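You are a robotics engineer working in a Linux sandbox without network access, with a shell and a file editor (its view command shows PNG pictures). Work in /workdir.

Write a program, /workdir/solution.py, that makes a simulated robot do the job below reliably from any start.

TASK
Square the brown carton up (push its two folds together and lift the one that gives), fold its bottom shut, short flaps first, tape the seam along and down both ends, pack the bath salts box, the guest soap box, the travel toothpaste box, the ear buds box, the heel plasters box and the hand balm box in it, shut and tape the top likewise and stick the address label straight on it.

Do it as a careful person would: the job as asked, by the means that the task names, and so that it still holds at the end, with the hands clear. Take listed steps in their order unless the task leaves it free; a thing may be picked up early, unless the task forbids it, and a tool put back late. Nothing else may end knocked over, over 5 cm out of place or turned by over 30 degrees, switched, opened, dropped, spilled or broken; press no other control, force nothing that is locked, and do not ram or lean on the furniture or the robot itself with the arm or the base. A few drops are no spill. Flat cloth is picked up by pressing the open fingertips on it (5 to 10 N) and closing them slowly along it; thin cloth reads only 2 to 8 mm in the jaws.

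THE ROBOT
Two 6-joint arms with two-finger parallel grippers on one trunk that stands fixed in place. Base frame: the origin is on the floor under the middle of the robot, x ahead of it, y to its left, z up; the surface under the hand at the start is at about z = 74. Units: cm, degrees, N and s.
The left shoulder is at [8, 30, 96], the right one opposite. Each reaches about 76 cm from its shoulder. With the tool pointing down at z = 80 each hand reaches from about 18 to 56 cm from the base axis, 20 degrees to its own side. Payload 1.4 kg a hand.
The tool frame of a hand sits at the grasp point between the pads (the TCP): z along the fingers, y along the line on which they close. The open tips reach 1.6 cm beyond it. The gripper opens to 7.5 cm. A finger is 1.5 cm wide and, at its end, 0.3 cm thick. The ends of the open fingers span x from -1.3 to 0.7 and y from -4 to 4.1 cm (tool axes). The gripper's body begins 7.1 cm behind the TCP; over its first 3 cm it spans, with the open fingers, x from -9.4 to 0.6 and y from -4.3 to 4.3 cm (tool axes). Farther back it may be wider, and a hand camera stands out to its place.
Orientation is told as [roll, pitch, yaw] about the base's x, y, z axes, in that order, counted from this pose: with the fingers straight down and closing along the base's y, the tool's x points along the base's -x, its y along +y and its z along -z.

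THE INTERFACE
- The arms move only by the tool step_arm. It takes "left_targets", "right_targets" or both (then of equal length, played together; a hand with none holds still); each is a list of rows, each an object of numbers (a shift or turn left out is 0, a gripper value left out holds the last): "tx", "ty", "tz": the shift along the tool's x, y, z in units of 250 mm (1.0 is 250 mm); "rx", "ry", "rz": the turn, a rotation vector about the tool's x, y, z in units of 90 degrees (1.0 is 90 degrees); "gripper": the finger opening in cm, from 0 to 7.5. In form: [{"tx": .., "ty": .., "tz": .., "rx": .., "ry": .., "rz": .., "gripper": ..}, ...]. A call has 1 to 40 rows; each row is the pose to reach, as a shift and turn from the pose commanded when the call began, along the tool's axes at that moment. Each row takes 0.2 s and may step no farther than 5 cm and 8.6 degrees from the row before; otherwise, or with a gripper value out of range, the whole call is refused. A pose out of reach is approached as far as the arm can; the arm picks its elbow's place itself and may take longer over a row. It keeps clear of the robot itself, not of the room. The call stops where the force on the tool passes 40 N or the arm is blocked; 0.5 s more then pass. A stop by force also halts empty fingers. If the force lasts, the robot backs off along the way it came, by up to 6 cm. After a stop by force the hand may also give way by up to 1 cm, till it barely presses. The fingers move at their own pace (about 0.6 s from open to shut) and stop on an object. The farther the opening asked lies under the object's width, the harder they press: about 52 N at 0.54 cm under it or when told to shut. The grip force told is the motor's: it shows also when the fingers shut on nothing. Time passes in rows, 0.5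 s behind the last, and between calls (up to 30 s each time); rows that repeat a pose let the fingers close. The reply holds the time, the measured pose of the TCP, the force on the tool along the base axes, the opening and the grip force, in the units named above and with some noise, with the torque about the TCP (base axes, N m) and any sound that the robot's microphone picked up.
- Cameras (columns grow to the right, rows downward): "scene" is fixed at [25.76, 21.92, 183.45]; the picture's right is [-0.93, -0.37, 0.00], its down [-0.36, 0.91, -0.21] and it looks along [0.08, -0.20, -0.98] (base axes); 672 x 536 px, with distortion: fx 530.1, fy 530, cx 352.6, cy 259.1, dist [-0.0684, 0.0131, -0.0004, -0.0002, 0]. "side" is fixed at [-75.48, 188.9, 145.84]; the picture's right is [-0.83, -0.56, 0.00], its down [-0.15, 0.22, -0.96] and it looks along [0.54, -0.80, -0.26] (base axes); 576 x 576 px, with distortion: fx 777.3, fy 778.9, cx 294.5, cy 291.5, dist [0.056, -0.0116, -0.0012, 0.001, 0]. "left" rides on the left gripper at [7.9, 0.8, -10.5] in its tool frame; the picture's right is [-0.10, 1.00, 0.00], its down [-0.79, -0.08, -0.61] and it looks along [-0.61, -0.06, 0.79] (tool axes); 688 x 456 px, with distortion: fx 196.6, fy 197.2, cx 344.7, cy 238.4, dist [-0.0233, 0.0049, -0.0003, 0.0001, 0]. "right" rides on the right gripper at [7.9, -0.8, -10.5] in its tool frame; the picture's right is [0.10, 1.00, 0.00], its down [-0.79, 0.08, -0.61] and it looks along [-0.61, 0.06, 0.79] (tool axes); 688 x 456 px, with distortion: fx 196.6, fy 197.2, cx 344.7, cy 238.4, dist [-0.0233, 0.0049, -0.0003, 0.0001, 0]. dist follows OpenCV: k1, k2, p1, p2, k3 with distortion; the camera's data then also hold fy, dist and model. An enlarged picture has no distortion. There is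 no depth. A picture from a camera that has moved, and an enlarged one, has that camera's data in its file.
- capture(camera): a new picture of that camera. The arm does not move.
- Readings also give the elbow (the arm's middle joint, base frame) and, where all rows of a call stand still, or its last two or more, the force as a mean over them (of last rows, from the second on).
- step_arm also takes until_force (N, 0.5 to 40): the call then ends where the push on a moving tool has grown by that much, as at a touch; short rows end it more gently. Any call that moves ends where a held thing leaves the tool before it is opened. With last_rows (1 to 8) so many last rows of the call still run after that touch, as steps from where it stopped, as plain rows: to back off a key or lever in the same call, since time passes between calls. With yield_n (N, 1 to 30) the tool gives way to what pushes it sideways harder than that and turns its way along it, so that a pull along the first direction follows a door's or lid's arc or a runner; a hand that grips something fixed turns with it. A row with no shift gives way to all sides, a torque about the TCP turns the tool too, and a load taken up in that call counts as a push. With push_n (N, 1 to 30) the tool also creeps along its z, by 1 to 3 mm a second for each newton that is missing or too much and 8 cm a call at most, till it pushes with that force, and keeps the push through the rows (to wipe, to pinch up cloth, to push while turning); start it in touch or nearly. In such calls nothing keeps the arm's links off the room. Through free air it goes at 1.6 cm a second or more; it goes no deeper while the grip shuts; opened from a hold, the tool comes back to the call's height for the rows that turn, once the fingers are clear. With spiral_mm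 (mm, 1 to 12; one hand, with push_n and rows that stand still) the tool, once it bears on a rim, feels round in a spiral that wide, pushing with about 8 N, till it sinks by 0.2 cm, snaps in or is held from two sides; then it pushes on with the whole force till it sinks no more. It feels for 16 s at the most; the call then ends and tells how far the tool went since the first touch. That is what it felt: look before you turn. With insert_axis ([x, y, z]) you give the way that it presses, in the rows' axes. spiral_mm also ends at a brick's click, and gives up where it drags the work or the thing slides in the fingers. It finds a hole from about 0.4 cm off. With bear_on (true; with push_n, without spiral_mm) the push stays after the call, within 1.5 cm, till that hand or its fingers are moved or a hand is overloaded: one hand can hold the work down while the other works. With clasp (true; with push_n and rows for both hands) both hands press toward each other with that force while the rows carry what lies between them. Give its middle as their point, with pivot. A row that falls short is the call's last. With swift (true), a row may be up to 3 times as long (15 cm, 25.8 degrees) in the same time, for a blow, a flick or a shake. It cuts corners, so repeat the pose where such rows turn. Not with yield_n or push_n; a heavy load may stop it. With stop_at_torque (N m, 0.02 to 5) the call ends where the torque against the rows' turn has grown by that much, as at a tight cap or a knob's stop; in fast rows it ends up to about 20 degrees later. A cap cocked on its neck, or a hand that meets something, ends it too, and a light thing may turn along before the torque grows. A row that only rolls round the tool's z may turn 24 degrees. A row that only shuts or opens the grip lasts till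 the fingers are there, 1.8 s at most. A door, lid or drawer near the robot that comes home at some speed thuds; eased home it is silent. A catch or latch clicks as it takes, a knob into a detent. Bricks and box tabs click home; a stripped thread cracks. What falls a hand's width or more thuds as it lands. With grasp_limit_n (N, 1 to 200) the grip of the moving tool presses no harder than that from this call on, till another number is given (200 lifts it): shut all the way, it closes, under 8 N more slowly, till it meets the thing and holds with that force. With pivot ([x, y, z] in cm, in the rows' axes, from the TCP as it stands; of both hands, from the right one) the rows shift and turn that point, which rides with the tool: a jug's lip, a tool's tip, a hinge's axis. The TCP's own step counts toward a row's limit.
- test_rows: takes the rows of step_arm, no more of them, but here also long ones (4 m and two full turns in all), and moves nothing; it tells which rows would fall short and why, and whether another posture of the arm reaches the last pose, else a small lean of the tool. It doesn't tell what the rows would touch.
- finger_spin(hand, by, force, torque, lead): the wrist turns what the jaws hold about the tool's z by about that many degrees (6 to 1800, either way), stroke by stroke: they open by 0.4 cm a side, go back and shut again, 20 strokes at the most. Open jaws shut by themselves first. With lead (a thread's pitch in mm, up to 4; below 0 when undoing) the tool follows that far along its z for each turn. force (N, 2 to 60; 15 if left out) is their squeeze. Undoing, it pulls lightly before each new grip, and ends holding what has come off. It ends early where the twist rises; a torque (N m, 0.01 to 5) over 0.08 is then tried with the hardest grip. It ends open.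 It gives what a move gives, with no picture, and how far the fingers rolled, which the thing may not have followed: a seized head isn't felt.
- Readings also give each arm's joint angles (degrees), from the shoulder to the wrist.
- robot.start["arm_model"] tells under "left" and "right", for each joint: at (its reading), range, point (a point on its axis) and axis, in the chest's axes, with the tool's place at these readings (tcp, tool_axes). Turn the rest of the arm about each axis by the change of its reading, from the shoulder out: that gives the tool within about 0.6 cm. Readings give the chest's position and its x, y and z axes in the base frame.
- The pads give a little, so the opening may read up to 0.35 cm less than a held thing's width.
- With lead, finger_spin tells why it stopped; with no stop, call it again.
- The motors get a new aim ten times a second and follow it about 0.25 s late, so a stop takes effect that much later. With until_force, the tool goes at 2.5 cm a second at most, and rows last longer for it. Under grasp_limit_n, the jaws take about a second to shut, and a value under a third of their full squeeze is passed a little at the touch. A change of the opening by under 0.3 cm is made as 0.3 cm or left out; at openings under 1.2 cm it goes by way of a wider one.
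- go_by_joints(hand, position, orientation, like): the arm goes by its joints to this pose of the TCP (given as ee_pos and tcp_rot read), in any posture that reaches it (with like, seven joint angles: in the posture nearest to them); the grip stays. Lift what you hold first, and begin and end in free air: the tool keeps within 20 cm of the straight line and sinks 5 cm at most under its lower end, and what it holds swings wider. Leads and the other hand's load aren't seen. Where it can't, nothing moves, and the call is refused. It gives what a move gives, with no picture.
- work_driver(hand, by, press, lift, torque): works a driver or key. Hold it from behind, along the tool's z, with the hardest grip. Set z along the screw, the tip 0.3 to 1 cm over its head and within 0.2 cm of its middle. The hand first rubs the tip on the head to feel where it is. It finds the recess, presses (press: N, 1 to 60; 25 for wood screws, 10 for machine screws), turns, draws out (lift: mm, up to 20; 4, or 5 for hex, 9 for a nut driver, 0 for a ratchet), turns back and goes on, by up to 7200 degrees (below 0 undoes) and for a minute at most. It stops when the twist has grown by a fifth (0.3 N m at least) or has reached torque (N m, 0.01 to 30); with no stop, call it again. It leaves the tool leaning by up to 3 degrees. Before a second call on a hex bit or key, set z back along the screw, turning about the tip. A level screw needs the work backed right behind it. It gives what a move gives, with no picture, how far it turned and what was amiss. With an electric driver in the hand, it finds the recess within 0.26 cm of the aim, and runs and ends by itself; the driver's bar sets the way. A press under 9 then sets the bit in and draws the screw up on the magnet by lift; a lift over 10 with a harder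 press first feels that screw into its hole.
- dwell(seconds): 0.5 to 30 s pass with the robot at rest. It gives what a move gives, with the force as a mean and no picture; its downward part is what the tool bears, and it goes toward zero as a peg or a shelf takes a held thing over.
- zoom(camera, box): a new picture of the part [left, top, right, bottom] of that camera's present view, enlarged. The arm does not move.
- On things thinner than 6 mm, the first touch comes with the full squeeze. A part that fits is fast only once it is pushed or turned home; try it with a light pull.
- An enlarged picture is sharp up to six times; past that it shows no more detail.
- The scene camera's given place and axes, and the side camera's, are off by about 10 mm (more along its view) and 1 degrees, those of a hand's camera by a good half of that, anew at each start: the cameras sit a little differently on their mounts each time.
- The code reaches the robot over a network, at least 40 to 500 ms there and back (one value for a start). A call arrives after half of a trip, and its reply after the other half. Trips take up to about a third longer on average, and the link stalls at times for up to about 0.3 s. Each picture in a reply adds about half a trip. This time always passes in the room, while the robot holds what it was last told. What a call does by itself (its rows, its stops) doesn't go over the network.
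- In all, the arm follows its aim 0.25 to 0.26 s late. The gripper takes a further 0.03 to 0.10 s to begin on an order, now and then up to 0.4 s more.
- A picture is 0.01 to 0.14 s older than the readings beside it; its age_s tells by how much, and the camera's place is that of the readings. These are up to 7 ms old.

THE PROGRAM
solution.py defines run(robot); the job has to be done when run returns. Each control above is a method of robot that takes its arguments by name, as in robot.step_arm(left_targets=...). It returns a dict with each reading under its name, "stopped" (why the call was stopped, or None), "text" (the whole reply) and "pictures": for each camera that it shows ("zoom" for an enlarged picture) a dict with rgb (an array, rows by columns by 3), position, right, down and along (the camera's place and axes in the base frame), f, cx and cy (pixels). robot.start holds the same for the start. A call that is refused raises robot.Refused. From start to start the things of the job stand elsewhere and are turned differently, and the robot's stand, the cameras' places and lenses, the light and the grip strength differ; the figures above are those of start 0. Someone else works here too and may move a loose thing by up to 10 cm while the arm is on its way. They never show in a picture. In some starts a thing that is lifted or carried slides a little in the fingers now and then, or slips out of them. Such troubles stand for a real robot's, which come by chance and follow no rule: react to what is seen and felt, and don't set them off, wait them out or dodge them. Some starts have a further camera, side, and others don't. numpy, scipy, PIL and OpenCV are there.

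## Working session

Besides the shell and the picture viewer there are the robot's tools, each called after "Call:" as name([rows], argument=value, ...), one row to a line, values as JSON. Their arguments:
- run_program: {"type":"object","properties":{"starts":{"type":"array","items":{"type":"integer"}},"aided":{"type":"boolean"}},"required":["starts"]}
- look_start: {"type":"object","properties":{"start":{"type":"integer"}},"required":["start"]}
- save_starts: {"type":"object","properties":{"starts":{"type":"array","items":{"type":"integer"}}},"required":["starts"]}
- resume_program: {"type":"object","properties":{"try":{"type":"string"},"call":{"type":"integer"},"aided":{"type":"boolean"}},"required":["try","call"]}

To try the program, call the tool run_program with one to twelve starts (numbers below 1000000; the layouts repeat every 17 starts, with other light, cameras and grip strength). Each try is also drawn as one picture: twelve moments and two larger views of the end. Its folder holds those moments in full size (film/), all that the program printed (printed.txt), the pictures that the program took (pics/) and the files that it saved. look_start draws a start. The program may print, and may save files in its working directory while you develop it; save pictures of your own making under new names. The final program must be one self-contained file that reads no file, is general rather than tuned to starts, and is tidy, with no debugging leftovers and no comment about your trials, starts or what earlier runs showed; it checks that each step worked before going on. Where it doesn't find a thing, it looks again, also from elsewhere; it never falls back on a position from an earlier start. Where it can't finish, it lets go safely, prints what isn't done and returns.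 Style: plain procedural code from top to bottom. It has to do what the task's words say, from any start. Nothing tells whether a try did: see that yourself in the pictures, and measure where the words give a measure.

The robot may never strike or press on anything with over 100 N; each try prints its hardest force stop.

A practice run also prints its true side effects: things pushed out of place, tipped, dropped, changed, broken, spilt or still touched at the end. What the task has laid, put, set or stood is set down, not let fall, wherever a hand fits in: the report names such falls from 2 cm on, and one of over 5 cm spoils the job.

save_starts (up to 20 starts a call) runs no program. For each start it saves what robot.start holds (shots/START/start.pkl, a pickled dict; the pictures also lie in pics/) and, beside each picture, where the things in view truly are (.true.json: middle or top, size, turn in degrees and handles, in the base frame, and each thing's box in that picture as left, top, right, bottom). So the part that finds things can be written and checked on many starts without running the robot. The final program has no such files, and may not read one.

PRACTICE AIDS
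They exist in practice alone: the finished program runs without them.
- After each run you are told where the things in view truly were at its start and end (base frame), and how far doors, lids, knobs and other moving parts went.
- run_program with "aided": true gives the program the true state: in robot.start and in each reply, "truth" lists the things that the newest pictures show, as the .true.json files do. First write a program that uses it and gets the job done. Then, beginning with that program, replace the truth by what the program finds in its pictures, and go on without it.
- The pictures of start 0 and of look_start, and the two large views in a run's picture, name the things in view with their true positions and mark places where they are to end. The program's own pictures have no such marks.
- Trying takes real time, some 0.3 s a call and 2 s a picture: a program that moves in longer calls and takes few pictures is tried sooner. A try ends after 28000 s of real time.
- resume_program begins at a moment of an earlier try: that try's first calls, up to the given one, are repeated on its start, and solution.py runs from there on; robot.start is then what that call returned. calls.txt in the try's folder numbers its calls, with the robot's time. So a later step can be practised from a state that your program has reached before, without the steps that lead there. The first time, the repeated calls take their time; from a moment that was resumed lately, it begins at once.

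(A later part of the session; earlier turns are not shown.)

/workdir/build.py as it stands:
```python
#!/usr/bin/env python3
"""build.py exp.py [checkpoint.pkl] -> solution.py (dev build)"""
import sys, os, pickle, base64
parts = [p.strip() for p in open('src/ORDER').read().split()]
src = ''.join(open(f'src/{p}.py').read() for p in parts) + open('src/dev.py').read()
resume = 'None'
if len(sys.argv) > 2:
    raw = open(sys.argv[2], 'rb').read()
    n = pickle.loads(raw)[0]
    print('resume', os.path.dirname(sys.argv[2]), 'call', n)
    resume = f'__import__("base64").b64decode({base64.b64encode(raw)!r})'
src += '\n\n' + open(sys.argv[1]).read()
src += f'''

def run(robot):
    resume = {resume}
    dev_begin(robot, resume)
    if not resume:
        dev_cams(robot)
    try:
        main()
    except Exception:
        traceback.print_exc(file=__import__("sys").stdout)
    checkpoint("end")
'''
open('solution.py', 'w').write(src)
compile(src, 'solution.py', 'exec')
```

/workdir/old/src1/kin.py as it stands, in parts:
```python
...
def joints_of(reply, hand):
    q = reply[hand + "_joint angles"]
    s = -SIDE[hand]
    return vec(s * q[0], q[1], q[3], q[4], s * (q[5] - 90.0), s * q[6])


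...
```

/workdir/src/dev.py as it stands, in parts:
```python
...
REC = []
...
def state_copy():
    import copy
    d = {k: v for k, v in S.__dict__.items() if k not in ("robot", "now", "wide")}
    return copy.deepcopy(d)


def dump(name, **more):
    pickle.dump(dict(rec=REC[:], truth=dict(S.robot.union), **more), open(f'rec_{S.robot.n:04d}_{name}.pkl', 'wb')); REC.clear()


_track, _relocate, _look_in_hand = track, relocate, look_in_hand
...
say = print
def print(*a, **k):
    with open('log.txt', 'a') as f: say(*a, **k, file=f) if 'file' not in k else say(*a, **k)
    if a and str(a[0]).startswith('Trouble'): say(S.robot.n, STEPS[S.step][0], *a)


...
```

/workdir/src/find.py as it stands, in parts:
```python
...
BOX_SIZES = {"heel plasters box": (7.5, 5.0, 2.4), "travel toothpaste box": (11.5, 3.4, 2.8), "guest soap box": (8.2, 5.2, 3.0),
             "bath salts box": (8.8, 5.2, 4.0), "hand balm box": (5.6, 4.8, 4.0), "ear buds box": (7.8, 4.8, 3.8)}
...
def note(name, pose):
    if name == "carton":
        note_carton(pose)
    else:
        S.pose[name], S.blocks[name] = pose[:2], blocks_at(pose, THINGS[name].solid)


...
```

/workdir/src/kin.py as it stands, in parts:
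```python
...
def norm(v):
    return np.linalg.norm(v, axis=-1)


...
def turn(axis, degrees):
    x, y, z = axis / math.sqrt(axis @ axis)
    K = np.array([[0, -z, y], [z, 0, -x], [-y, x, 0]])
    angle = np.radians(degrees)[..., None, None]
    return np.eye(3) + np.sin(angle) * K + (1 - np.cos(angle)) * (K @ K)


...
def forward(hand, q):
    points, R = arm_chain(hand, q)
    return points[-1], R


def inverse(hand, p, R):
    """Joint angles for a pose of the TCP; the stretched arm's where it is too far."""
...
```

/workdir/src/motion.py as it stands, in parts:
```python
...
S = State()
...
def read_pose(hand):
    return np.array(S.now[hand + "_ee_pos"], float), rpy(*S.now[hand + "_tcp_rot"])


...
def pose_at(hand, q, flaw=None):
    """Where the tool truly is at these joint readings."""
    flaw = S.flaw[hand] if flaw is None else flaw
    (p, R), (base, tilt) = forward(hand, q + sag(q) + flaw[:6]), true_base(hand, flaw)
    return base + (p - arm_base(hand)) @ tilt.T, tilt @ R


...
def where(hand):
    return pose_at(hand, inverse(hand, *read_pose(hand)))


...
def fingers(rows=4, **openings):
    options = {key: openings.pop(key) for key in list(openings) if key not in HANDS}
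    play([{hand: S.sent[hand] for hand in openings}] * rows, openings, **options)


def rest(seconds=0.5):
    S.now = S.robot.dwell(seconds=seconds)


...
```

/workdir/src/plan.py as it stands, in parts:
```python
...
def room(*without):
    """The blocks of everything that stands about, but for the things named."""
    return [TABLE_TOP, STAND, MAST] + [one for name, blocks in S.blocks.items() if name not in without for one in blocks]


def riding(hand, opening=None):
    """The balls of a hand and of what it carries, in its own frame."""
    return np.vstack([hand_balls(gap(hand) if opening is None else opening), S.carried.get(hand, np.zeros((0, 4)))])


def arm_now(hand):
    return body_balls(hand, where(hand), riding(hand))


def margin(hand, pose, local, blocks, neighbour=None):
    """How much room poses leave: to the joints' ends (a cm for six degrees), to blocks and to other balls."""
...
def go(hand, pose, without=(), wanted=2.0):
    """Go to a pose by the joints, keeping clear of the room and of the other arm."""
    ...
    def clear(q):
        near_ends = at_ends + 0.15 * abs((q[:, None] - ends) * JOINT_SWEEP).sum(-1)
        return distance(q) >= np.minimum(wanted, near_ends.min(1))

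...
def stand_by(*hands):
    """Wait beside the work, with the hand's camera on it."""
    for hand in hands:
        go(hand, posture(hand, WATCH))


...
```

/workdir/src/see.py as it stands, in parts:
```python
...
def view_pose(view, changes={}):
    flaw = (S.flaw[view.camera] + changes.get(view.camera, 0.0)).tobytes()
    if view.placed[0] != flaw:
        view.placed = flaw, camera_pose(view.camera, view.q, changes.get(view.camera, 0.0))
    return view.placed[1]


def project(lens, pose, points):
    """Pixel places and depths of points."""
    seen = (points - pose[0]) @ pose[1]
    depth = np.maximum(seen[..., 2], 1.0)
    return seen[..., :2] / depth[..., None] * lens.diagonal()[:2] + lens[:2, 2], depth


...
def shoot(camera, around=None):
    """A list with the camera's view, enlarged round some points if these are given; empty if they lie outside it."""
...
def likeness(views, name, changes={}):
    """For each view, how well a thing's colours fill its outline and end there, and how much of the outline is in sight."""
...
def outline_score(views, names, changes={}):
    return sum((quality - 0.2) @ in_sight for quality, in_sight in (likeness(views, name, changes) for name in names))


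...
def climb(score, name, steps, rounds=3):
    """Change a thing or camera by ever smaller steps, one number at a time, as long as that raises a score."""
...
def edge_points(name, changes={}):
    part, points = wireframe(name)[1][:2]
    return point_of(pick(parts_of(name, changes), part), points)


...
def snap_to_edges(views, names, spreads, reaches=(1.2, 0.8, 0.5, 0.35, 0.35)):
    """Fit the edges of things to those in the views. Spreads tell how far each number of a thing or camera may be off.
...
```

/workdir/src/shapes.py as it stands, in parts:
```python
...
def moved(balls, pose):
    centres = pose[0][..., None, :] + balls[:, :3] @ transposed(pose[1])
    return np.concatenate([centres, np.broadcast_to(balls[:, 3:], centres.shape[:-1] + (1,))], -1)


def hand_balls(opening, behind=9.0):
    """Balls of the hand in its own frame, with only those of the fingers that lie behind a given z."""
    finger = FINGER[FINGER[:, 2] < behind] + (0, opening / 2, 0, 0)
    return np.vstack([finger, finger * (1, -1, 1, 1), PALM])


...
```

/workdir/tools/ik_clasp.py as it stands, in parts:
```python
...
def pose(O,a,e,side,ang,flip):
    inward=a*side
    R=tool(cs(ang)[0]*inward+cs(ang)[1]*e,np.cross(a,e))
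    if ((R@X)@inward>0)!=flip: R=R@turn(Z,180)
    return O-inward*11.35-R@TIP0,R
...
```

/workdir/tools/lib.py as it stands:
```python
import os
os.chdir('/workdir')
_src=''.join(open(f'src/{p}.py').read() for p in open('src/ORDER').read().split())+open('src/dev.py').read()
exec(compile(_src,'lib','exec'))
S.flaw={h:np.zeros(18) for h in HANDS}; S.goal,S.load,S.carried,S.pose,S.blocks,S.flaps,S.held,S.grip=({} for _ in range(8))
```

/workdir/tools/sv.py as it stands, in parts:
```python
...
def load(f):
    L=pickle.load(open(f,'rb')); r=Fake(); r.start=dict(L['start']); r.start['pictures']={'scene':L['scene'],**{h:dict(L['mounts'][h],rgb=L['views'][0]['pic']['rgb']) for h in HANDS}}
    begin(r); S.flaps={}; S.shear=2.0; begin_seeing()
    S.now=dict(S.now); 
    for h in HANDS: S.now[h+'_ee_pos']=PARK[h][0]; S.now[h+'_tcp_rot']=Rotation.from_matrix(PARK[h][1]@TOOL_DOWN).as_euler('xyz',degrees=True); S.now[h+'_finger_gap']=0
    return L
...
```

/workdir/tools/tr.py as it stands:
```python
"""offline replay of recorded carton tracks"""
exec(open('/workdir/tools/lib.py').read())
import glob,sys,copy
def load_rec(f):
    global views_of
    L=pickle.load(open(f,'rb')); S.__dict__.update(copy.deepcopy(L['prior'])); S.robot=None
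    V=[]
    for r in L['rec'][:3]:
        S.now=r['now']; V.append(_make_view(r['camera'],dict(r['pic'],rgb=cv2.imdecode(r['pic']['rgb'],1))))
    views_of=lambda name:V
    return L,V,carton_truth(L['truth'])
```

View /workdir/tmp/a.png

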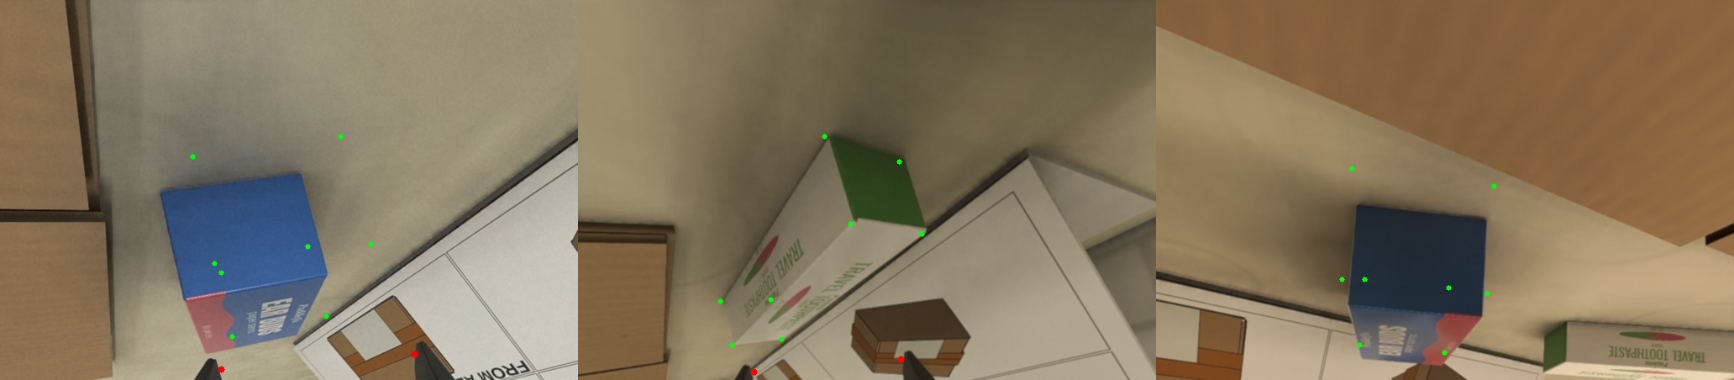

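```bash
cd /workdir && cat > tmp/b2.py <<'E'
exec(open('/workdir/tools/tr.py').read()); print=say
for f in sorted(glob.glob('runs/097_*/rec_*_relocate.pkl'))+sorted(glob.glob('runs/093_*/rec_*_relocate.pkl')):
    L=pickle.load(open(f,'rb')); name=L['thing']
    if name not in BOX_SIZES or name not in L['truth'] or len(L['rec'])>3: continue
    L,V,_=load_rec(f); t=L['truth'][name]
    for v in V:
        if v.camera=='scene' or norm(view_pose(v)[0]-t['centre'])>28: continue
        S.pose[name]=np.array(t['centre'],float),turn(Z,t['yaw'])
        sp=np.array([1,1,1,0,0,2.])
        climb(lambda c: outline_score([v],[name],c),name,sp)
        fit=snap_to_edges([v],[name],{name:2*sp})[name]
        print(f[5:24],name[:5],v.camera[0],(S.pose[name][0]-t['centre']).round(1),round(fit,2),v.q.round(0),'F',np.round(S.now[v.camera+'_ft_force']))
E
export OMP_NUM_THREADS=1 OPENBLAS_NUM_THREADS=1; python3 tmp/b2.py; sed -n '/^JOINT/p;/^def forward/,/^def inverse/p' src/kin.py | head -50
```

```text
097_start0/rec_0091 trave l [ 0.2 -0.3 -0. ] 0.8 [-13.  50.  77.  17.   9.  10.] F [-13.   3.   1.]
097_start0/rec_0111 ear b l [ 0.1 -0.2 -0.1] 0.8 [-22.  73.  29.  42.  11.  12.] F [ 0.  0. -1.]
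097_start1/rec_0092 hand  r [ 0.2  0.1 -0.2] 0.78 [  1.  49.  71.  43. -20. -51.] F [-10.  -0.  -1.]
097_start1/rec_0131 heel  l [ 0.2 -0.2 -0.3] 0.78 [  2.  44.  84.  55.   4. -48.] F [-10.   1.   0.]
097_start12/rec_011 heel  l [-0.   0.2 -0.3] 0.78 [ -8.  54.  64.  59. -16. -72.] F [-15.   4.   1.]
097_start12/rec_013 hand  r [ 0.2  0.2 -0. ] 0.78 [ 9. 67. 45. 27.  9.  9.] F [-14.  -3.  -0.]
097_start12/rec_015 ear b l [-1.1 -1.4  0.3] 0.78 [-21.  77.  29.  32.  25.  38.] F [-14.   5.   0.]
097_start12/rec_017 ear b l [-1.  -1.3  0.2] 0.8 [-21.  76.  30.  32.  25.  38.] F [-13.   5.   2.]
097_start12/rec_019 ear b l [-1.  -1.3  0.3] 0.79 [-20.  76.  30.  31.  25.  38.] F [ 8. -3.  1.]
097_start2/rec_0092 hand  r [ 0.1  0.2 -0.2] 0.78 [-18.  30. 103.  45. -25. -88.] F [-6.  3.  1.]
097_start2/rec_0110 heel  l [ 0.1  0.1 -0. ] 0.82 [-27.  67.  43.  69. -42. -89.] F [ 4. -3.  0.]
097_start2/rec_0152 guest l [ 0.1 -0.4 -0.1] 0.79 [-18.  37.  95.  33.  19.  48.] F [-4.  1.  1.]
097_start2/rec_0174 trave l [ 0.1 -0.1 -0. ] 0.84 [-22.  78.  28.  28.  21.  32.] F [-8.  2.  2.]
097_start2/rec_0196 trave l [-0.1  0.4  0.6] 0.64 [-23.  79.  28.  30.  22.  32.] F [ 0. -0. -2.]
097_start3/rec_0091 trave l [ 0.  -0.  -0.1] 0.84 [-13.  67.  47.  34.  39.  42.] F [-14.   2.   0.]
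097_start3/rec_0131 ear b r [ 0.2  0.1 -0. ] 0.84 [17. 73. 36. 31. 29. 37.] F [-6. -2.  1.]
097_start8/rec_0092 hand  r [ 0.4  0.3 -0.2] 0.78 [-17.  33.  97.  29. -17. -45.] F [-1.  0.  1.]
097_start8/rec_0110 trave l [ 0.3  0.2 -0.1] 0.8 [-23.  63.  58.  24. -32. -33.] F [ 0.  1. -3.]
097_start8/rec_0132 bath  l [ 0.3 -0.1 -0. ] 0.8 [-23.  28. 108.  39.  29.  75.] F [-7.  2.  2.]
097_start8/rec_0152 heel  r [0.8 0.  0.1] 0.78 [17. 71. 36. 33.  6.  8.] F [-17.  -5.   1.]
093_start5/rec_0469 heel  l [ 0.1  0.2 -0.2] 0.78 [ 19.  55.  62.  45.  -3. -12.] F [-13.  -5.  -0.]
093_start5/rec_0486 heel  r [0.2 0.2 0. ] 0.78 [54. 44. 87. 28. 27. 48.] F [-2. -6.  1.]
093_start5/rec_0505 trave l [ 0.   0.1 -0.1] 0.8 [ 31.  41. 101. -10.   6.   6.] F [-1. -1.  2.]
093_start5/rec_0523 trave r [ 0.2 -0.2  0. ] 0.8 [ 44.  54.  64.  67.   5. 105.] F [4. 5. 0.]
093_start5/rec_0546 guest l [ 0.   0.1 -0.2] 0.79 [17. 42. 87. 57.  1.  0.] F [-2. -0. -0.]
093_start5/rec_0562 guest r [ 0.3  0.1 -0. ] 0.79 [51. 47. 77. 42. 17. 48.] F [-4. -3.  3.]
093_start5/rec_0583 bath  l [ 0.1  0.3 -0.3] 0.78 [ -1.  37.  95.  26. -18. -39.] F [-2.  0.  1.]
093_start5/rec_0601 bath  r [-0.2  0.6 -0.4] 0.71 [ 55.  63.  47.  73.  11. -84.] F [ 7. 11. -0.]
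093_start5/rec_0623 hand  r [ 0.4  0.  -0.2] 0.78 [ -8.  32. 102.  24.   1.   2.] F [-4. -1.  0.]
093_start5/rec_0640 hand  r [ 0.2 -0.3 -0.2] 0.78 [ 42.  55.  59.  68.  -1. 112.] F [2. 3. 2.]
093_start5/rec_0660 ear b r [ 0.5  0.1 -0.2] 0.8 [-6. 60. 51. 46.  1.  1.] F [-15.   1.  -0.]
JOINT_LOW = np.array([-140.0, -88.0, 22.0, -88.0, -88.0, -118.0])
JOINT_HIGH = np.array([140.0, 118.0, 175.0, 88.0, 88.0, 118.0])
JOINT_STIFFNESS = np.array([80.0, 80.0, 80.0, 11.0, 11.0, 11.0])
JOINT_LAG = np.array([0.24, 0.55, 0.55, 0.5, 0.45, 0.4])
def forward(hand, q):
    points, R = arm_chain(hand, q)
    return points[-1], R


def inverse(hand, p, R):
```

```bash
cd /workdir && cat > tmp/b1.py <<'E'
exec(open('/workdir/tools/tr.py').read()); print=say
ims=[]
for f,name,hand in (('runs/097_start12/rec_0151_relocate.pkl','ear buds box','left'),('runs/097_start1/rec_0113_relocate.pkl','ear buds box','right')):
    L,V,_=load_rec(f)
    print([(v.camera,v.lens[0,0].round(),v.lens[:2,2].round(),v.rgb.shape) for v in V],S.now[hand+'_joint angles'],inverse(hand,*read_pose(hand)).round(1),S.now[hand+'_ee_pos'])
    for v in V:
        if v.camera==hand:
            print(v.q.round(1))
            im=np.clip(v.rgb-8,0,255).astype(np.uint8).copy()
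            for n in S.pose:
                u,d=project(v.lens,view_pose(v),edge_points(n))
                for x in u[d>2]: cv2.circle(im,tuple(map(int,np.clip(x,-99,9999))),2,(0,255,0),-1)
            ims.append(cv2.resize(im,(int(im.shape[1]*480/im.shape[0]),480)))
Image.fromarray(np.hstack(ims)).save('tmp/a.png')
E
export OMP_NUM_THREADS=1 OPENBLAS_NUM_THREADS=1; python3 tmp/b1.py; sed -n '/^def inverse/,$p' src/kin.py
```

```text
[('scene', 2845.0, array([177., 932.]), (538, 672, 3)), ('left', 488.0, array([368., 458.]), (452, 688, 3)), ('right', 1012.0, array([ 181., 1255.]), (452, 688, 3))] [20.5, 76.5, 0.0, 29.6, 32.1, 65.1, -37.9] [-20.5  76.6  29.4  32.2  24.9  37.9] [66.26, 2.63, 81.16]
[-20.6  76.7  29.1  32.4  25.   37.8]
[('scene', 2438.0, array([357., 942.]), (538, 672, 3)), ('right', 396.0, array([297., 491.]), (452, 688, 3)), ('scene', 411.0, array([353., 259.]), (536, 672, 3))] [24.0, 75.0, 0.0, 32.1, 21.2, 91.1, 3.6] [23.9 74.9 32.3 21.   1.1  3.6] [68.93, -2.11, 83.03]
[24.1 75.  32.2 21.1  1.   3.6]
def inverse(hand, p, R):
    """Joint angles for a pose of the TCP; the stretched arm's where it is too far."""
    c = p - R @ WRIST_TO_TCP - arm_base(hand)
    heading = heading_of(c)
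    M = turn(Z, -heading) @ R @ TOOL_DOWN
    pitch = np.arctan2(M[..., 0, 2], M[..., 2, 2])
    swing = np.arcsin(np.clip(M[..., 1, 2], -1, 1))
    roll = np.arctan2(-M[..., 1, 0], M[..., 1, 1])
    r = norm(c[..., :2]) - 2.0 + 7.4 * np.sin(pitch)
    h = c[..., 2] + 7.4 * np.cos(pitch)
    upper, fore = 26.4, math.hypot(24.5, 6.0)
    bend = np.arccos(np.clip((r * r + h * h - upper ** 2 - fore ** 2) / (2 * upper * fore), -1, 1))
    lift = np.arctan2(r, h) - np.arctan2(fore * np.sin(bend), upper + fore * np.cos(bend))
    elbow = bend + math.atan2(6.0, 24.5)
    return np.degrees(vec(np.radians(heading), lift, elbow, pitch + math.pi - lift - elbow, swing, roll))


def jacobian(hand, q):
    """Rows for the six joints: the TCP's way (m) and turn for a radian of each."""
    (shoulder, elbow, _, wrist, centre, p), R = arm_chain(hand, q)
    A = turn(Z, q[0])
    axes = np.array([Z, A @ Y, A @ Y, A @ Y, -A @ turn(Y, q[1] + q[2] + q[3] - 180) @ X, R @ Z])
    return np.hstack([np.cross(axes, p - np.array([arm_base(hand), shoulder, elbow, wrist, centre, centre])) / 100, axes])
```

View /workdir/tmp/a.png

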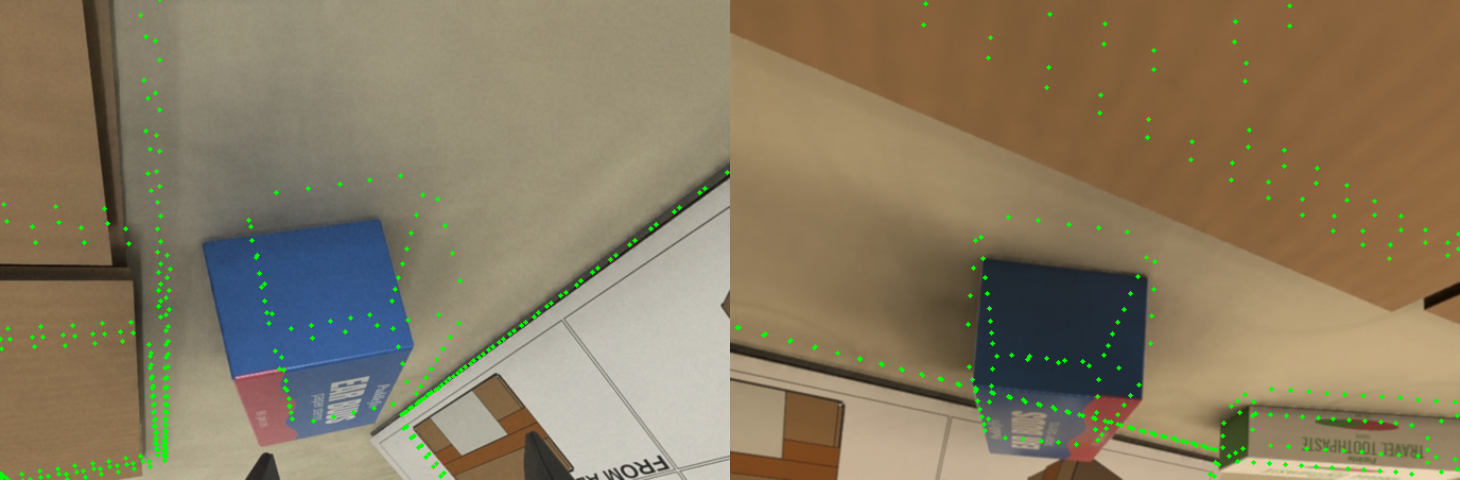

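```bash
cd /workdir && cat > tmp/b3.py <<'E'
exec(open('/workdir/tools/tr.py').read()); print=say
for f,name,hand in (('runs/097_start12/rec_0151_relocate.pkl','ear buds box','left'),('runs/097_start1/rec_0113_relocate.pkl','ear buds box','right'),('runs/097_start8/rec_0152_relocate.pkl','heel plasters box','right')):
    L,V,_=load_rec(f); v=[v for v in V if v.camera==hand]; f0=S.flaw[hand].copy(); names=[name,'carton','leaflet']
    print(f,f0.round(1))
    for js in ([0],[1],[2],[3],[4],[5],[0,3],[3,4],[0,1,2],[0,1,2,3,4,5]):
        S.flaw[hand]=f0.copy(); sp=np.zeros(18); sp[js]=1
        climb(lambda c: outline_score(v,names[:2],c),hand,sp*2)
        r=snap_to_edges(v,names,{hand:sp*30})
        print(js,(S.flaw[hand]-f0)[:6].round(1),{k[:4]:round(x,2) for k,x in r.items()})
E
export OMP_NUM_THREADS=1 OPENBLAS_NUM_THREADS=1; python3 tmp/b3.py
```

```text
runs/097_start12/rec_0151_relocate.pkl [-0.2 -0.2 -0.4 -2.8 -1.2 -1.9 -0.1 -0.1 -0.2  0.6 -0.2 -0.1  0.   0.1 -0.1 -0.1  0.4  0. ]
[0] [1.6 0.  0.  0.  0.  0. ] {'ear ': 0.68, 'cart': 0.78, 'leaf': 0.7}
[1] [0.  0.6 0.  0.  0.  0. ] {'ear ': 0.44, 'cart': 0.07, 'leaf': 0.62}
[2] [0.  0.  1.2 0.  0.  0. ] {'ear ': 0.55, 'cart': 0.09, 'leaf': 0.61}
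[3] [0.  0.  0.  2.3 0.  0. ] {'ear ': 0.4, 'cart': 0.0, 'leaf': 0.64}
[4] [ 0.   0.   0.   0.  -5.1  0. ] {'ear ': 0.75, 'cart': 0.48, 'leaf': 0.49}
[5] [0.  0.  0.  0.  0.  8.6] {'ear ': 0.44, 'cart': 0.17, 'leaf': 0.25}
[0, 3] [1.7 0.  0.  1.1 0.  0. ] {'ear ': 0.63, 'cart': 0.78, 'leaf': 0.77}
[3, 4] [ 0.   0.   0.   0.1 -5.1  0. ] {'ear ': 0.75, 'cart': 0.5, 'leaf': 0.51}
[0, 1, 2] [ 1.2 -1.   2.1  0.   0.   0. ] {'ear ': 0.78, 'cart': 0.78, 'leaf': 0.69}
[0, 1, 2, 3, 4, 5] [ 1.4 -0.8  1.2  1.   0.2 -0.2] {'ear ': 0.78, 'cart': 0.78, 'leaf': 0.72}
runs/097_start1/rec_0113_relocate.pkl [ 0.   0.2  0.3  2.7  0.7 -1.6  0.  -0.1 -1.   0.4  0.1  0.1 -0.   0.2 -0.4  0.1 -0.4  0. ]
[0] [0. 0. 0. 0. 0. 0.] {'ear ': 0.37, 'cart': 0.0, 'leaf': 0.06}
[1] [0.  0.9 0.  0.  0.  0. ] {'ear ': 0.39, 'cart': 0.48, 'leaf': 0.37}
[2] [0.  0.  1.3 0.  0.  0. ] {'ear ': 0.43, 'cart': 0.0, 'leaf': 0.43}
[3] [0.  0.  0.  1.9 0.  0. ] {'ear ': 0.18, 'cart': 0.0, 'leaf': 0.69}
[4] [ 0.   0.   0.   0.  -0.1  0. ] {'ear ': 0.37, 'cart': 0.0, 'leaf': 0.06}
[5] [ 0.  0.  0.  0.  0. -1.] {'ear ': 0.35, 'cart': 0.0, 'leaf': 0.06}
[0, 3] [0.2 0.  0.  1.9 0.  0. ] {'ear ': 0.51, 'cart': 0.0, 'leaf': 0.68}
[3, 4] [ 0.   0.   0.   2.1 -0.9  0. ] {'ear ': 0.51, 'cart': 0.0, 'leaf': 0.44}
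[0, 1, 2] [-0.4  1.8 -1.7  0.   0.   0. ] {'ear ': 0.53, 'cart': 0.6, 'leaf': 0.67}
[0, 1, 2, 3, 4, 5] [-0.9  3.7 -7.3  4.9 -1.5  0.1] {'ear ': 0.8, 'cart': 0.61, 'leaf': 0.69}
runs/097_start8/rec_0152_relocate.pkl [-0.  -0.3 -0.   3.1 -0.3 -0.4 -0.2 -0.1  0.  -0.3  0.   0.1 -0.1 -0.1 -0.7  0.1  0.1  0. ]
[0] [0. 0. 0. 0. 0. 0.] {'heel': 0.53, 'cart': 0.14, 'leaf': 0.7}
[1] [0.  0.4 0.  0.  0.  0. ] {'heel': 0.6, 'cart': 0.55, 'leaf': 0.7}
[2] [0.  0.  0.7 0.  0.  0. ] {'heel': 0.56, 'cart': 0.17, 'leaf': 0.7}
[3] [0.  0.  0.  1.5 0.  0. ] {'heel': 0.36, 'cart': 0.17, 'leaf': 0.76}
[4] [ 0.   0.   0.   0.  -0.1  0. ] {'heel': 0.53, 'cart': 0.14, 'leaf': 0.7}
[5] [ 0.   0.   0.   0.   0.  -0.3] {'heel': 0.51, 'cart': 0.14, 'leaf': 0.43}
[0, 3] [0.2 0.  0.  1.5 0.  0. ] {'heel': 0.6, 'cart': 0.17, 'leaf': 0.74}
[3, 4] [ 0.   0.   0.   1.5 -0.6  0. ] {'heel': 0.6, 'cart': 0.17, 'leaf': 0.74}
[0, 1, 2] [-0.1  1.  -1.   0.   0.   0. ] {'heel': 0.58, 'cart': 0.67, 'leaf': 0.7}
[0, 1, 2, 3, 4, 5] [-0.2  2.5 -5.4  4.1 -0.7 -0.2] {'heel': 0.78, 'cart': 0.68, 'leaf': 0.7}
```

```bash
cd /workdir && cat > tmp/b3.py <<'E'
exec(open('/workdir/tools/tr.py').read()); print=say
for st,hand in ((12,'left'),(1,'right'),(8,'right')):
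  for f in sorted(glob.glob(f'runs/097_start{st}/rec_*.pkl'))[:17]:
    L,V,_=load_rec(f); v=[v for v in V if v.camera==hand]
    if not v or len(L['rec'])>3: continue
    for k,t in L['truth'].items():
        if k in BOX_SIZES: note(k,(np.array(t['centre'],float),turn(Z,t['yaw'])))
    f0=S.flaw[hand].copy(); names=[n for n in S.pose if likeness(v,n)[1][0]>0.1 or n=='carton']
    if st!=12 and norm(view_pose(v[0])[0]-S.pose[L.get('thing','carton')][0])>30: continue
    sp=np.zeros(18); sp[12:15]=1
    climb(lambda c: outline_score(v,names,c),hand,sp)
    r=snap_to_edges(v,names,{hand:sp*30})
    print(f[9:-4],(S.flaw[hand]-f0)[12:15].round(1),v[0].q.round(0),{k[:4]:round(x,1) for k,x in r.items()},S.now['chest position'],np.round(S.now[hand+'_ft_force']))
E
export OMP_NUM_THREADS=1 OPENBLAS_NUM_THREADS=1; python3 tmp/b3.py
```

```text
start12/rec_0101_track [ 0.1 -0.3 -0. ] [ 38.  11. 111.  71.  48. -88.] {'cart': 0.9, 'labe': 0.1, 'ear ': 0.8, 'bath': 0.5, 'trav': 0.8, 'hand': 0.6, 'heel': 0.7} [-0.02, 0.0, 96.0] [2. 2. 0.]
start12/rec_0106_relocate [ 0.3 -0.3  0. ] [ 38.  11. 111.  71.  48. -88.] {'cart': 0.6, 'trav': 0.7, 'heel': 0.8} [-0.02, 0.0, 96.0] [2. 2. 0.]
start12/rec_0112_relocate [ 0.  -0.1  0.1] [ -8.  54.  64.  59. -16. -72.] {'cart': 0.6, 'trav': 0.8, 'heel': 0.8} [-0.02, 0.0, 96.0] [-15.   4.   1.]
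start12/rec_0123_relocate [ 0.6 -0.2 -0.4] [ 38.  11. 110.  72.  48. -88.] {'cart': 0.0, 'labe': 0.4, 'heel': 0.6} [-0.02, 0.0, 96.0] [ 2.  2. -1.]
start12/rec_0141_relocate [ 0.3 -1.4 -0.6] [ 38.  11. 111.  72.  48. -88.] {'cart': 0.6, 'hand': 0.7} [-0.02, 0.0, 96.0] [ 1.  1. -1.]
start12/rec_0144_relocate [-0.4  0.4  0.8] [ 38.  11. 111.  72.  48. -88.] {'cart': 0.8, 'ear ': 0.8} [-0.02, 0.0, 96.0] [ 1.  1. -1.]
start12/rec_0151_relocate [ 1.1  1.4 -0.3] [-21.  77.  29.  32.  25.  38.] {'cart': 0.5, 'ear ': 0.8} [-0.02, 0.0, 96.0] [-14.   5.   0.]
start12/rec_0161_track [ 0.  -0.2  0.1] [ 38.  12. 110.  72.  48. -88.] {'cart': 0.9, 'labe': 0.2, 'ear ': 0.8, 'bath': 0.3, 'trav': 0.8, 'hand': 0.7} [-0.02, 0.0, 96.0] [ 2.  2. -0.]
start12/rec_0166_relocate [-0.4  0.4  0.8] [ 38.  12. 110.  72.  48. -88.] {'cart': 0.7, 'ear ': 0.8} [-0.02, 0.0, 96.0] [ 2.  2. -0.]
start12/rec_0173_relocate [ 1.   1.3 -0.2] [-21.  76.  30.  32.  25.  38.] {'cart': 0.5, 'ear ': 0.8} [-0.02, 0.0, 96.0] [-13.   5.   2.]
start1/rec_0071_relocate [-0.1 -0.1 -0. ] [-17.  24. 113.  21.  -4.  -8.] {'cart': 0.7, 'gun': 0.7, 'ear ': 0.8, 'hand': 0.8, 'trav': 0.4} [-0.0, -0.0, 95.99] [-7.  1.  1.]
start1/rec_0092_relocate [-0.2 -0.2  0.3] [  1.  49.  71.  43. -20. -51.] {'cart': 0.7, 'hand': 0.8} [-0.0, -0.0, 95.99] [-10.  -0.  -1.]
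start8/rec_0071_relocate [ 0.1  0.1 -0.2] [-33.  49.  70.  42. -12. -40.] {'cart': 0.8, 'gun': 0.5, 'heel': 0.8, 'hand': 0.8, 'trav': 0.3} [0.01, 0.01, 96.0] [ 2. -2.  1.]
start8/rec_0092_relocate [-0.4 -0.3  0.1] [-17.  33.  97.  29. -17. -45.] {'cart': 0.6, 'hand': 0.8} [0.01, 0.01, 96.0] [-1.  0.  1.]
start8/rec_0152_relocate [-0.6 -0.  -0.2] [17. 71. 36. 33.  6.  8.] {'cart': 0.7, 'heel': 0.8} [0.01, 0.01, 96.0] [-17.  -5.   1.]
```

```bash
cd /workdir && ls runs/097_start12/film; cat > tmp/b4.py <<'E'
exec(open('/workdir/tools/tr.py').read()); print=say
L,V,_=load_rec('runs/097_start12/rec_0151_relocate.pkl')
ims=[]
for v in V:
    if v.camera!='left':
        im=np.clip(v.rgb-8,0,255).astype(np.uint8).copy()
        b=np.vstack([moved(hand_balls(7.0),where('left'))[:,:3],edge_points('ear buds box')])
        u,d=project(v.lens,view_pose(v),b)
        for x in u: cv2.circle(im,tuple(map(int,np.clip(x,-99,9999))),2,(0,255,0),-1)
        ims.append(cv2.resize(im,(int(im.shape[1]*480/im.shape[0]),480)))
Image.fromarray(np.hstack(ims)).save('tmp/a.png')
print(S.pose['leaflet'][0],S.pose['label'][0],S.flaw['left'].round(2))
E
python3 tmp/b4.py
```

```text
00_0s.png
01_19s.png
02_72s.png
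03_113s.png
04_146s.png
05_197s.png
06_248s.png
07_271s.png
08_324s.png
09_381s.png
10_423s.png
11_461s.png
[88.53  0.14 87.3 ] [61.49 37.84 81.5 ] [-0.17 -0.24 -0.41 -2.76 -1.21 -1.87 -0.12 -0.11 -0.24  0.56 -0.15 -0.12  0.01  0.07 -0.15 -0.1   0.4   0.  ]
```

View /workdir/tmp/a.png

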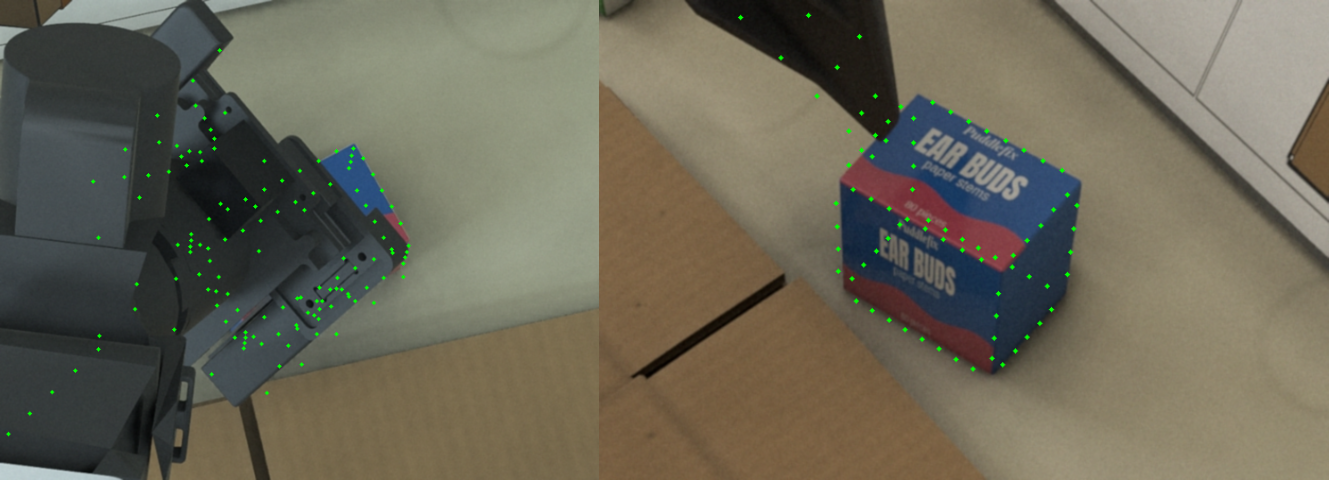

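```bash
cd /workdir && cat > tmp/b5.py <<'E'
exec(open('/workdir/tools/tr.py').read()); print=say
for f in sorted(glob.glob('runs/097_*/rec_*_relocate.pkl')):
    L=pickle.load(open(f,'rb')); name=L['thing']
    if name not in BOX_SIZES or name not in L['truth']: continue
    L,V,_=load_rec(f); t=L['truth'][name]
    if norm(S.pose[name][0]-t['centre'])>1: continue
    for v in V:
        h=v.camera
        if v.camera=='scene' or norm(view_pose(v)[0]-t['centre'])>28: continue
        S.pose[name]=np.array(t['centre'],float),turn(Z,t['yaw'])
        sp=np.array([1,1,1,0,0,2.])
        climb(lambda c: outline_score([v],[name],c),name,sp)
        fit=snap_to_edges([v],[name],{name:2*sp})[name]; e=t['centre']-S.pose[name][0]
        d=pose_at(h,v.q)[0]-forward(h,v.q)[0]
        print(f[9:24],h[0],'model-read',d.round(1),'real-model',e.round(1),v.q.round(0),S.flaw[h][:6].round(1),S.flaw[h][12:17].round(1))
E
python3 tmp/b5.py; sed -n '/^def arm_chain/,/^def forward/p' src/kin.py
```

```text
start0/rec_0091 l model-read [ 0.1 -0.1 -0.2] real-model [-0.2  0.3  0. ] [-13.  50.  77.  17.   9.  10.] [-0.2  0.5  0.   0.1 -0.9  1.2] [ 0.1 -0.3 -0.3 -0.2 -0.5]
start0/rec_0111 l model-read [ 0.1 -0.  -0.4] real-model [-0.1  0.2  0.1] [-22.  73.  29.  42.  11.  12.] [-0.2  0.5  0.   0.1 -0.9  1.2] [ 0.1 -0.3 -0.3 -0.2 -0.5]
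start1/rec_0092 r model-read [ 0.1 -0.1 -0.4] real-model [-0.2 -0.1  0.2] [  1.  49.  71.  43. -20. -51.] [ 0.   0.2  0.3  2.7  0.7 -1.6] [-0.   0.2 -0.4  0.1 -0.4]
start1/rec_0113 r model-read [ 0.4 -0.7 -1.2] real-model [-0.9 -0.3 -0.5] [24. 75. 32. 21.  1.  4.] [ 0.   0.2  0.3  2.7  0.7 -1.6] [-0.   0.2 -0.4  0.1 -0.4]
start1/rec_0131 l model-read [ 0.1 -0.2 -0.1] real-model [-0.2  0.2  0.3] [  2.  44.  84.  55.   4. -48.] [ 0.1 -0.   0.1  0.1  0.2  0.3] [ 0.1 -0.2 -0.3 -0.2  0. ]
start12/rec_011 l model-read [ 0.2 -0.   0.1] real-model [ 0.  -0.2  0.3] [ -8.  54.  64.  59. -16. -72.] [-0.2 -0.2 -0.4 -2.8 -1.2 -1.9] [ 0.   0.1 -0.1 -0.1  0.4]
start12/rec_013 r model-read [-0.1  0.1 -0. ] real-model [-0.2 -0.2  0. ] [ 9. 67. 45. 27.  9.  9.] [ 0.   0.  -0.1 -0.3 -0.2  1.5] [ 0.  -0.1 -0.3  0.  -0.1]
start12/rec_015 l model-read [-0.5 -0.1  0.5] real-model [ 1.1  1.4 -0.3] [-21.  77.  29.  32.  25.  38.] [-0.2 -0.2 -0.4 -2.8 -1.2 -1.9] [ 0.   0.1 -0.1 -0.1  0.4]
start12/rec_017 l model-read [-0.5 -0.1  0.5] real-model [ 1.   1.3 -0.2] [-21.  76.  30.  32.  25.  38.] [-0.2 -0.2 -0.4 -2.8 -1.2 -1.9] [ 0.   0.1 -0.1 -0.1  0.4]
start12/rec_019 l model-read [-0.5 -0.1  0.5] real-model [ 1.   1.3 -0.3] [-20.  76.  30.  31.  25.  38.] [-0.2 -0.2 -0.4 -2.8 -1.2 -1.9] [ 0.   0.1 -0.1 -0.1  0.4]
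start2/rec_0092 r model-read [ 0.2  0.1 -0.2] real-model [-0.1 -0.2  0.2] [-18.  30. 103.  45. -25. -88.] [ 0.3  0.2 -0.3  2.2  1.4 -1.8] [-0.1  0.  -0.6  0.1 -0.5]
start2/rec_0110 l model-read [-0.1 -0.3 -0.3] real-model [-0.1 -0.1  0. ] [-27.  67.  43.  69. -42. -89.] [ 0.   0.2 -0.3 -0.9  0.2  0.4] [ 0.1 -0.1 -0.2 -0.   0. ]
start2/rec_0152 l model-read [ 0.1 -0.2  0. ] real-model [-0.1  0.4  0.1] [-18.  37.  95.  33.  19.  48.] [ 0.   0.2 -0.3 -0.9  0.2  0.4] [ 0.1 -0.1 -0.2 -0.   0. ]
start2/rec_0174 l model-read [-0.2 -0.1 -0.1] real-model [-0.1  0.1  0. ] [-22.  78.  28.  28.  21.  32.] [ 0.   0.2 -0.3 -0.9  0.2  0.4] [ 0.1 -0.1 -0.2 -0.   0. ]
start2/rec_0196 l model-read [-0.2 -0.1 -0.1] real-model [ 0.1 -0.4 -0.6] [-23.  79.  28.  30.  22.  32.] [ 0.   0.2 -0.3 -0.9  0.2  0.4] [ 0.1 -0.1 -0.2 -0.   0. ]
start3/rec_0091 l model-read [ 0.2  0.1 -0.4] real-model [-0.   0.   0.1] [-13.  67.  47.  34.  39.  42.] [-0.1  0.3 -0.3  0.   0.   4.5] [ 0.1 -0.  -0.2 -0.1  0. ]
start3/rec_0131 r model-read [0.2 0.3 0.1] real-model [-0.2 -0.1  0. ] [17. 73. 36. 31. 29. 37.] [ 0.1  0.3  0.6 -0.7  0.9  7.3] [-0.  -0.  -0.2  0.3 -0.6]
start8/rec_0092 r model-read [ 0.1  0.3 -0.6] real-model [-0.4 -0.3  0.2] [-17.  33.  97.  29. -17. -45.] [-0.  -0.3 -0.   3.1 -0.3 -0.4] [-0.1 -0.1 -0.7  0.1  0.1]
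start8/rec_0110 l model-read [-0.2 -0.2  0.4] real-model [-0.3 -0.2  0.1] [-23.  63.  58.  24. -32. -33.] [ 0.4 -0.1 -0.8 -2.9  0.7 -0.8] [ 0.1  0.1 -0.2 -0.   0.5]
start8/rec_0132 l model-read [ 0.1 -0.4  0.2] real-model [-0.3  0.1  0. ] [-23.  28. 108.  39.  29.  75.] [ 0.4 -0.1 -0.8 -2.9  0.7 -0.8] [ 0.1  0.1 -0.2 -0.   0.5]
start8/rec_0152 r model-read [ 0.1 -0.5 -1. ] real-model [-0.8 -0.  -0.1] [17. 71. 36. 33.  6.  8.] [-0.  -0.3 -0.   3.1 -0.3 -0.4] [-0.1 -0.1 -0.7  0.1  0.1]
def arm_chain(hand, q):
    """Places of shoulder, elbow, bend of the forearm, wrist, wrist centre and TCP, and the tool's axes."""
    q = np.moveaxis(q, -1, 0)
    A = turn(Z, q[0])
    fore, last = A @ turn(Y, q[1] + q[2] - 90), A @ turn(Y, q[1] + q[2] + q[3] - 180)
    shoulder = arm_base(hand) + A @ (2.0 * X)
    elbow = shoulder + A @ turn(Y, q[1]) @ (26.4 * Z)
    wrist = elbow + fore @ (24.5 * X + 6.0 * Z)
    centre = wrist - last @ (7.4 * Z)
    R = last @ turn(X, -q[4]) @ turn(Z, -q[5]) @ TOOL_DOWN
    return [shoulder, elbow, elbow + fore @ (6.0 * X + 6.0 * Z), wrist, centre, centre + R @ WRIST_TO_TCP], R


def forward(hand, q):
```

```bash
cd /workdir && cat > exp/k1.py <<'E'
def main():
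    S.quiet=1; out=[]
    fingers(left=7.0)
    for q1,pitch,q5,q6 in ((-21,138,25,38),(-21,138,0,0),(-10,160,0,0)):
        for q3 in (75,55,45,38,33,29,25,33,45):
            q2=min(np.arange(20,90,0.5),key=lambda q2:abs(forward('left',np.array([q1,q2,q3,pitch-q2-q3,q5,q6]))[0][2]-85))
            pose=pose_at('left',np.array([q1,q2,q3,pitch-q2-q3,q5,q6]))
            m=margin('left',pose,riding('left'),room(),arm_now('right'))
            if m<0.3: say('skip',q3,m); continue
            go('left',pose); rest(1.0); REC.clear(); shoot('left'); dump('k',prior=state_copy())
    stand_by('left')
E
python3 build.py exp/k1.py runs/097_start12/ck_02.pkl
```

```text
resume runs/097_start12 call 83
```

Call:
resume_program(try="runs/097_start12", call=83, aided=true)

```text
start 12: the program ran to its end; ended at 358 s after 84 calls; force stops 0; side effects: none; picture: runs/098_start12/film.png
truly, at the start (base frame, cm): brown carton middle [49.0, 7.5, 74.2], turned -90.0 degrees; bath salts box middle [36.9, 27.2, 76.0], turned 73.0 degrees; brown carton inside top [44.5, 7.5, 81.8], turned -90.0 degrees; guest soap box middle [41.4, 49.0, 75.5], turned 18.0 degrees; travel toothpaste box middle [69.6, 23.5, 75.4], turned -2.0 degrees; ear buds box middle [66.8, -0.1, 75.9], turned -74.0 degrees; heel plasters box middle [47.0, 23.4, 75.2], turned -113.0 degrees; hand balm box middle [69.6, -22.5, 76.0], turned 86.0 degrees; address label middle [61.5, 37.5, 81.5], turned -90.0 degrees; brown carton back bottom flap middle [40.1, -7.5, 75.1], turned to 0.0 degrees (shut 90.0, open 0.0); brown carton right bottom flap middle [40.5, -11.0, 74.4], turned to -0.0 degrees (shut 90.0, open 0.0); brown carton front bottom flap middle [40.1, 7.5, 74.2],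 turned to 0.0 degrees (shut 90.0, open 0.0); brown carton left bottom flap middle [40.5, 11.0, 74.8], turned to 0.0 degrees (shut 90.0, open 0.0); brown carton back wall middle [49.0, -7.5, 75.1], turned to 178.0 degrees (shut 90.0, open 0.0); brown carton left wall middle [49.0, 11.0, 74.8], turned to 2.0 degrees (shut 90.0, open 0.0); brown carton back top flap middle [57.9, -7.5, 75.1], turned to 0.0 degrees (shut 90.0, open 0.0)
truly, at the end (base frame, cm): brown carton middle [49.0, 7.5, 74.2], turned -90.0 degrees; bath salts box middle [36.9, 27.2, 76.0], turned 73.0 degrees; brown carton inside top [44.5, 7.5, 81.8], turned -90.0 degrees; guest soap box middle [41.4, 49.0, 75.5], turned 18.0 degrees; travel toothpaste box middle [69.6, 23.5, 75.4], turned -2.0 degrees; ear buds box middle [66.8, -0.1, 75.9], turned -74.0 degrees; heel plasters box middle [47.0, 23.4, 75.2], turned -113.0 degrees; hand balm box middle [69.6, -22.5, 76.0], turned 86.0 degrees; address label middle [61.5, 37.5, 81.5], turned -90.0 degrees; red tape gun middle [42.9, -55.2, 76.9], turned 44.0 degrees; brown carton left bottom flap middle [40.5, 11.0, 74.8], turned to 0.0 degrees (shut 90.0, open 0.0); brown carton right bottom flap middle [40.5, -11.0, 74.4], turned to -0.0 degrees (shut 90.0, open 0.0); label feeder middle [64.1, 37.5, 77.7], turned -90.0 degrees; brown carton left wall middle [49.0, 11.0, 74.8], turned to 2.0 degrees (shut 90.0, open 0.0); brown carton right wall middle [49.0, -11.0, 74.4], turned to 2.0 degrees (shut 90.0, open 0.0); brown carton back bottom flap middle [40.1, -7.5, 75.1], turned to 0.0 degrees (shut 90.0, open 0.0)
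truly, parts that move: brown carton back bottom flap turns from 90 (shut) to 0 (open) degrees: 0 at the start, 0 to 0 on the way, 0 at the end; brown carton right bottom flap turns from 90 (shut) to 0 (open) degrees: -0 at the start, -0 to -0 on the way, -0 at the end; brown carton front bottom flap turns from 90 (shut) to 0 (open) degrees: 0 at the start, 0 to 0 on the way, 0 at the end; brown carton left bottom flap turns from 90 (shut) to 0 (open) degrees: 0 at the start, 0 to 0 on the way, 0 at the end; brown carton back wall turns from 90 (shut) to 0 (open) degrees: 178 at the start, 178 to 178 on the way, 178 at the end; brown carton left wall turns from 90 (shut) to 0 (open) degrees: 2 at the start, 2 to 2 on the way, 2 at the end; brown carton back top flap turns from 90 (shut) to 0 (open) degrees: 0 at the start, 0 to 0 on the way, 0 at the end; brown carton left top flap turns from 90 (shut) to 0 (open) degrees: 0 at the start, 0 to 0 on the way, 0 at the end
```

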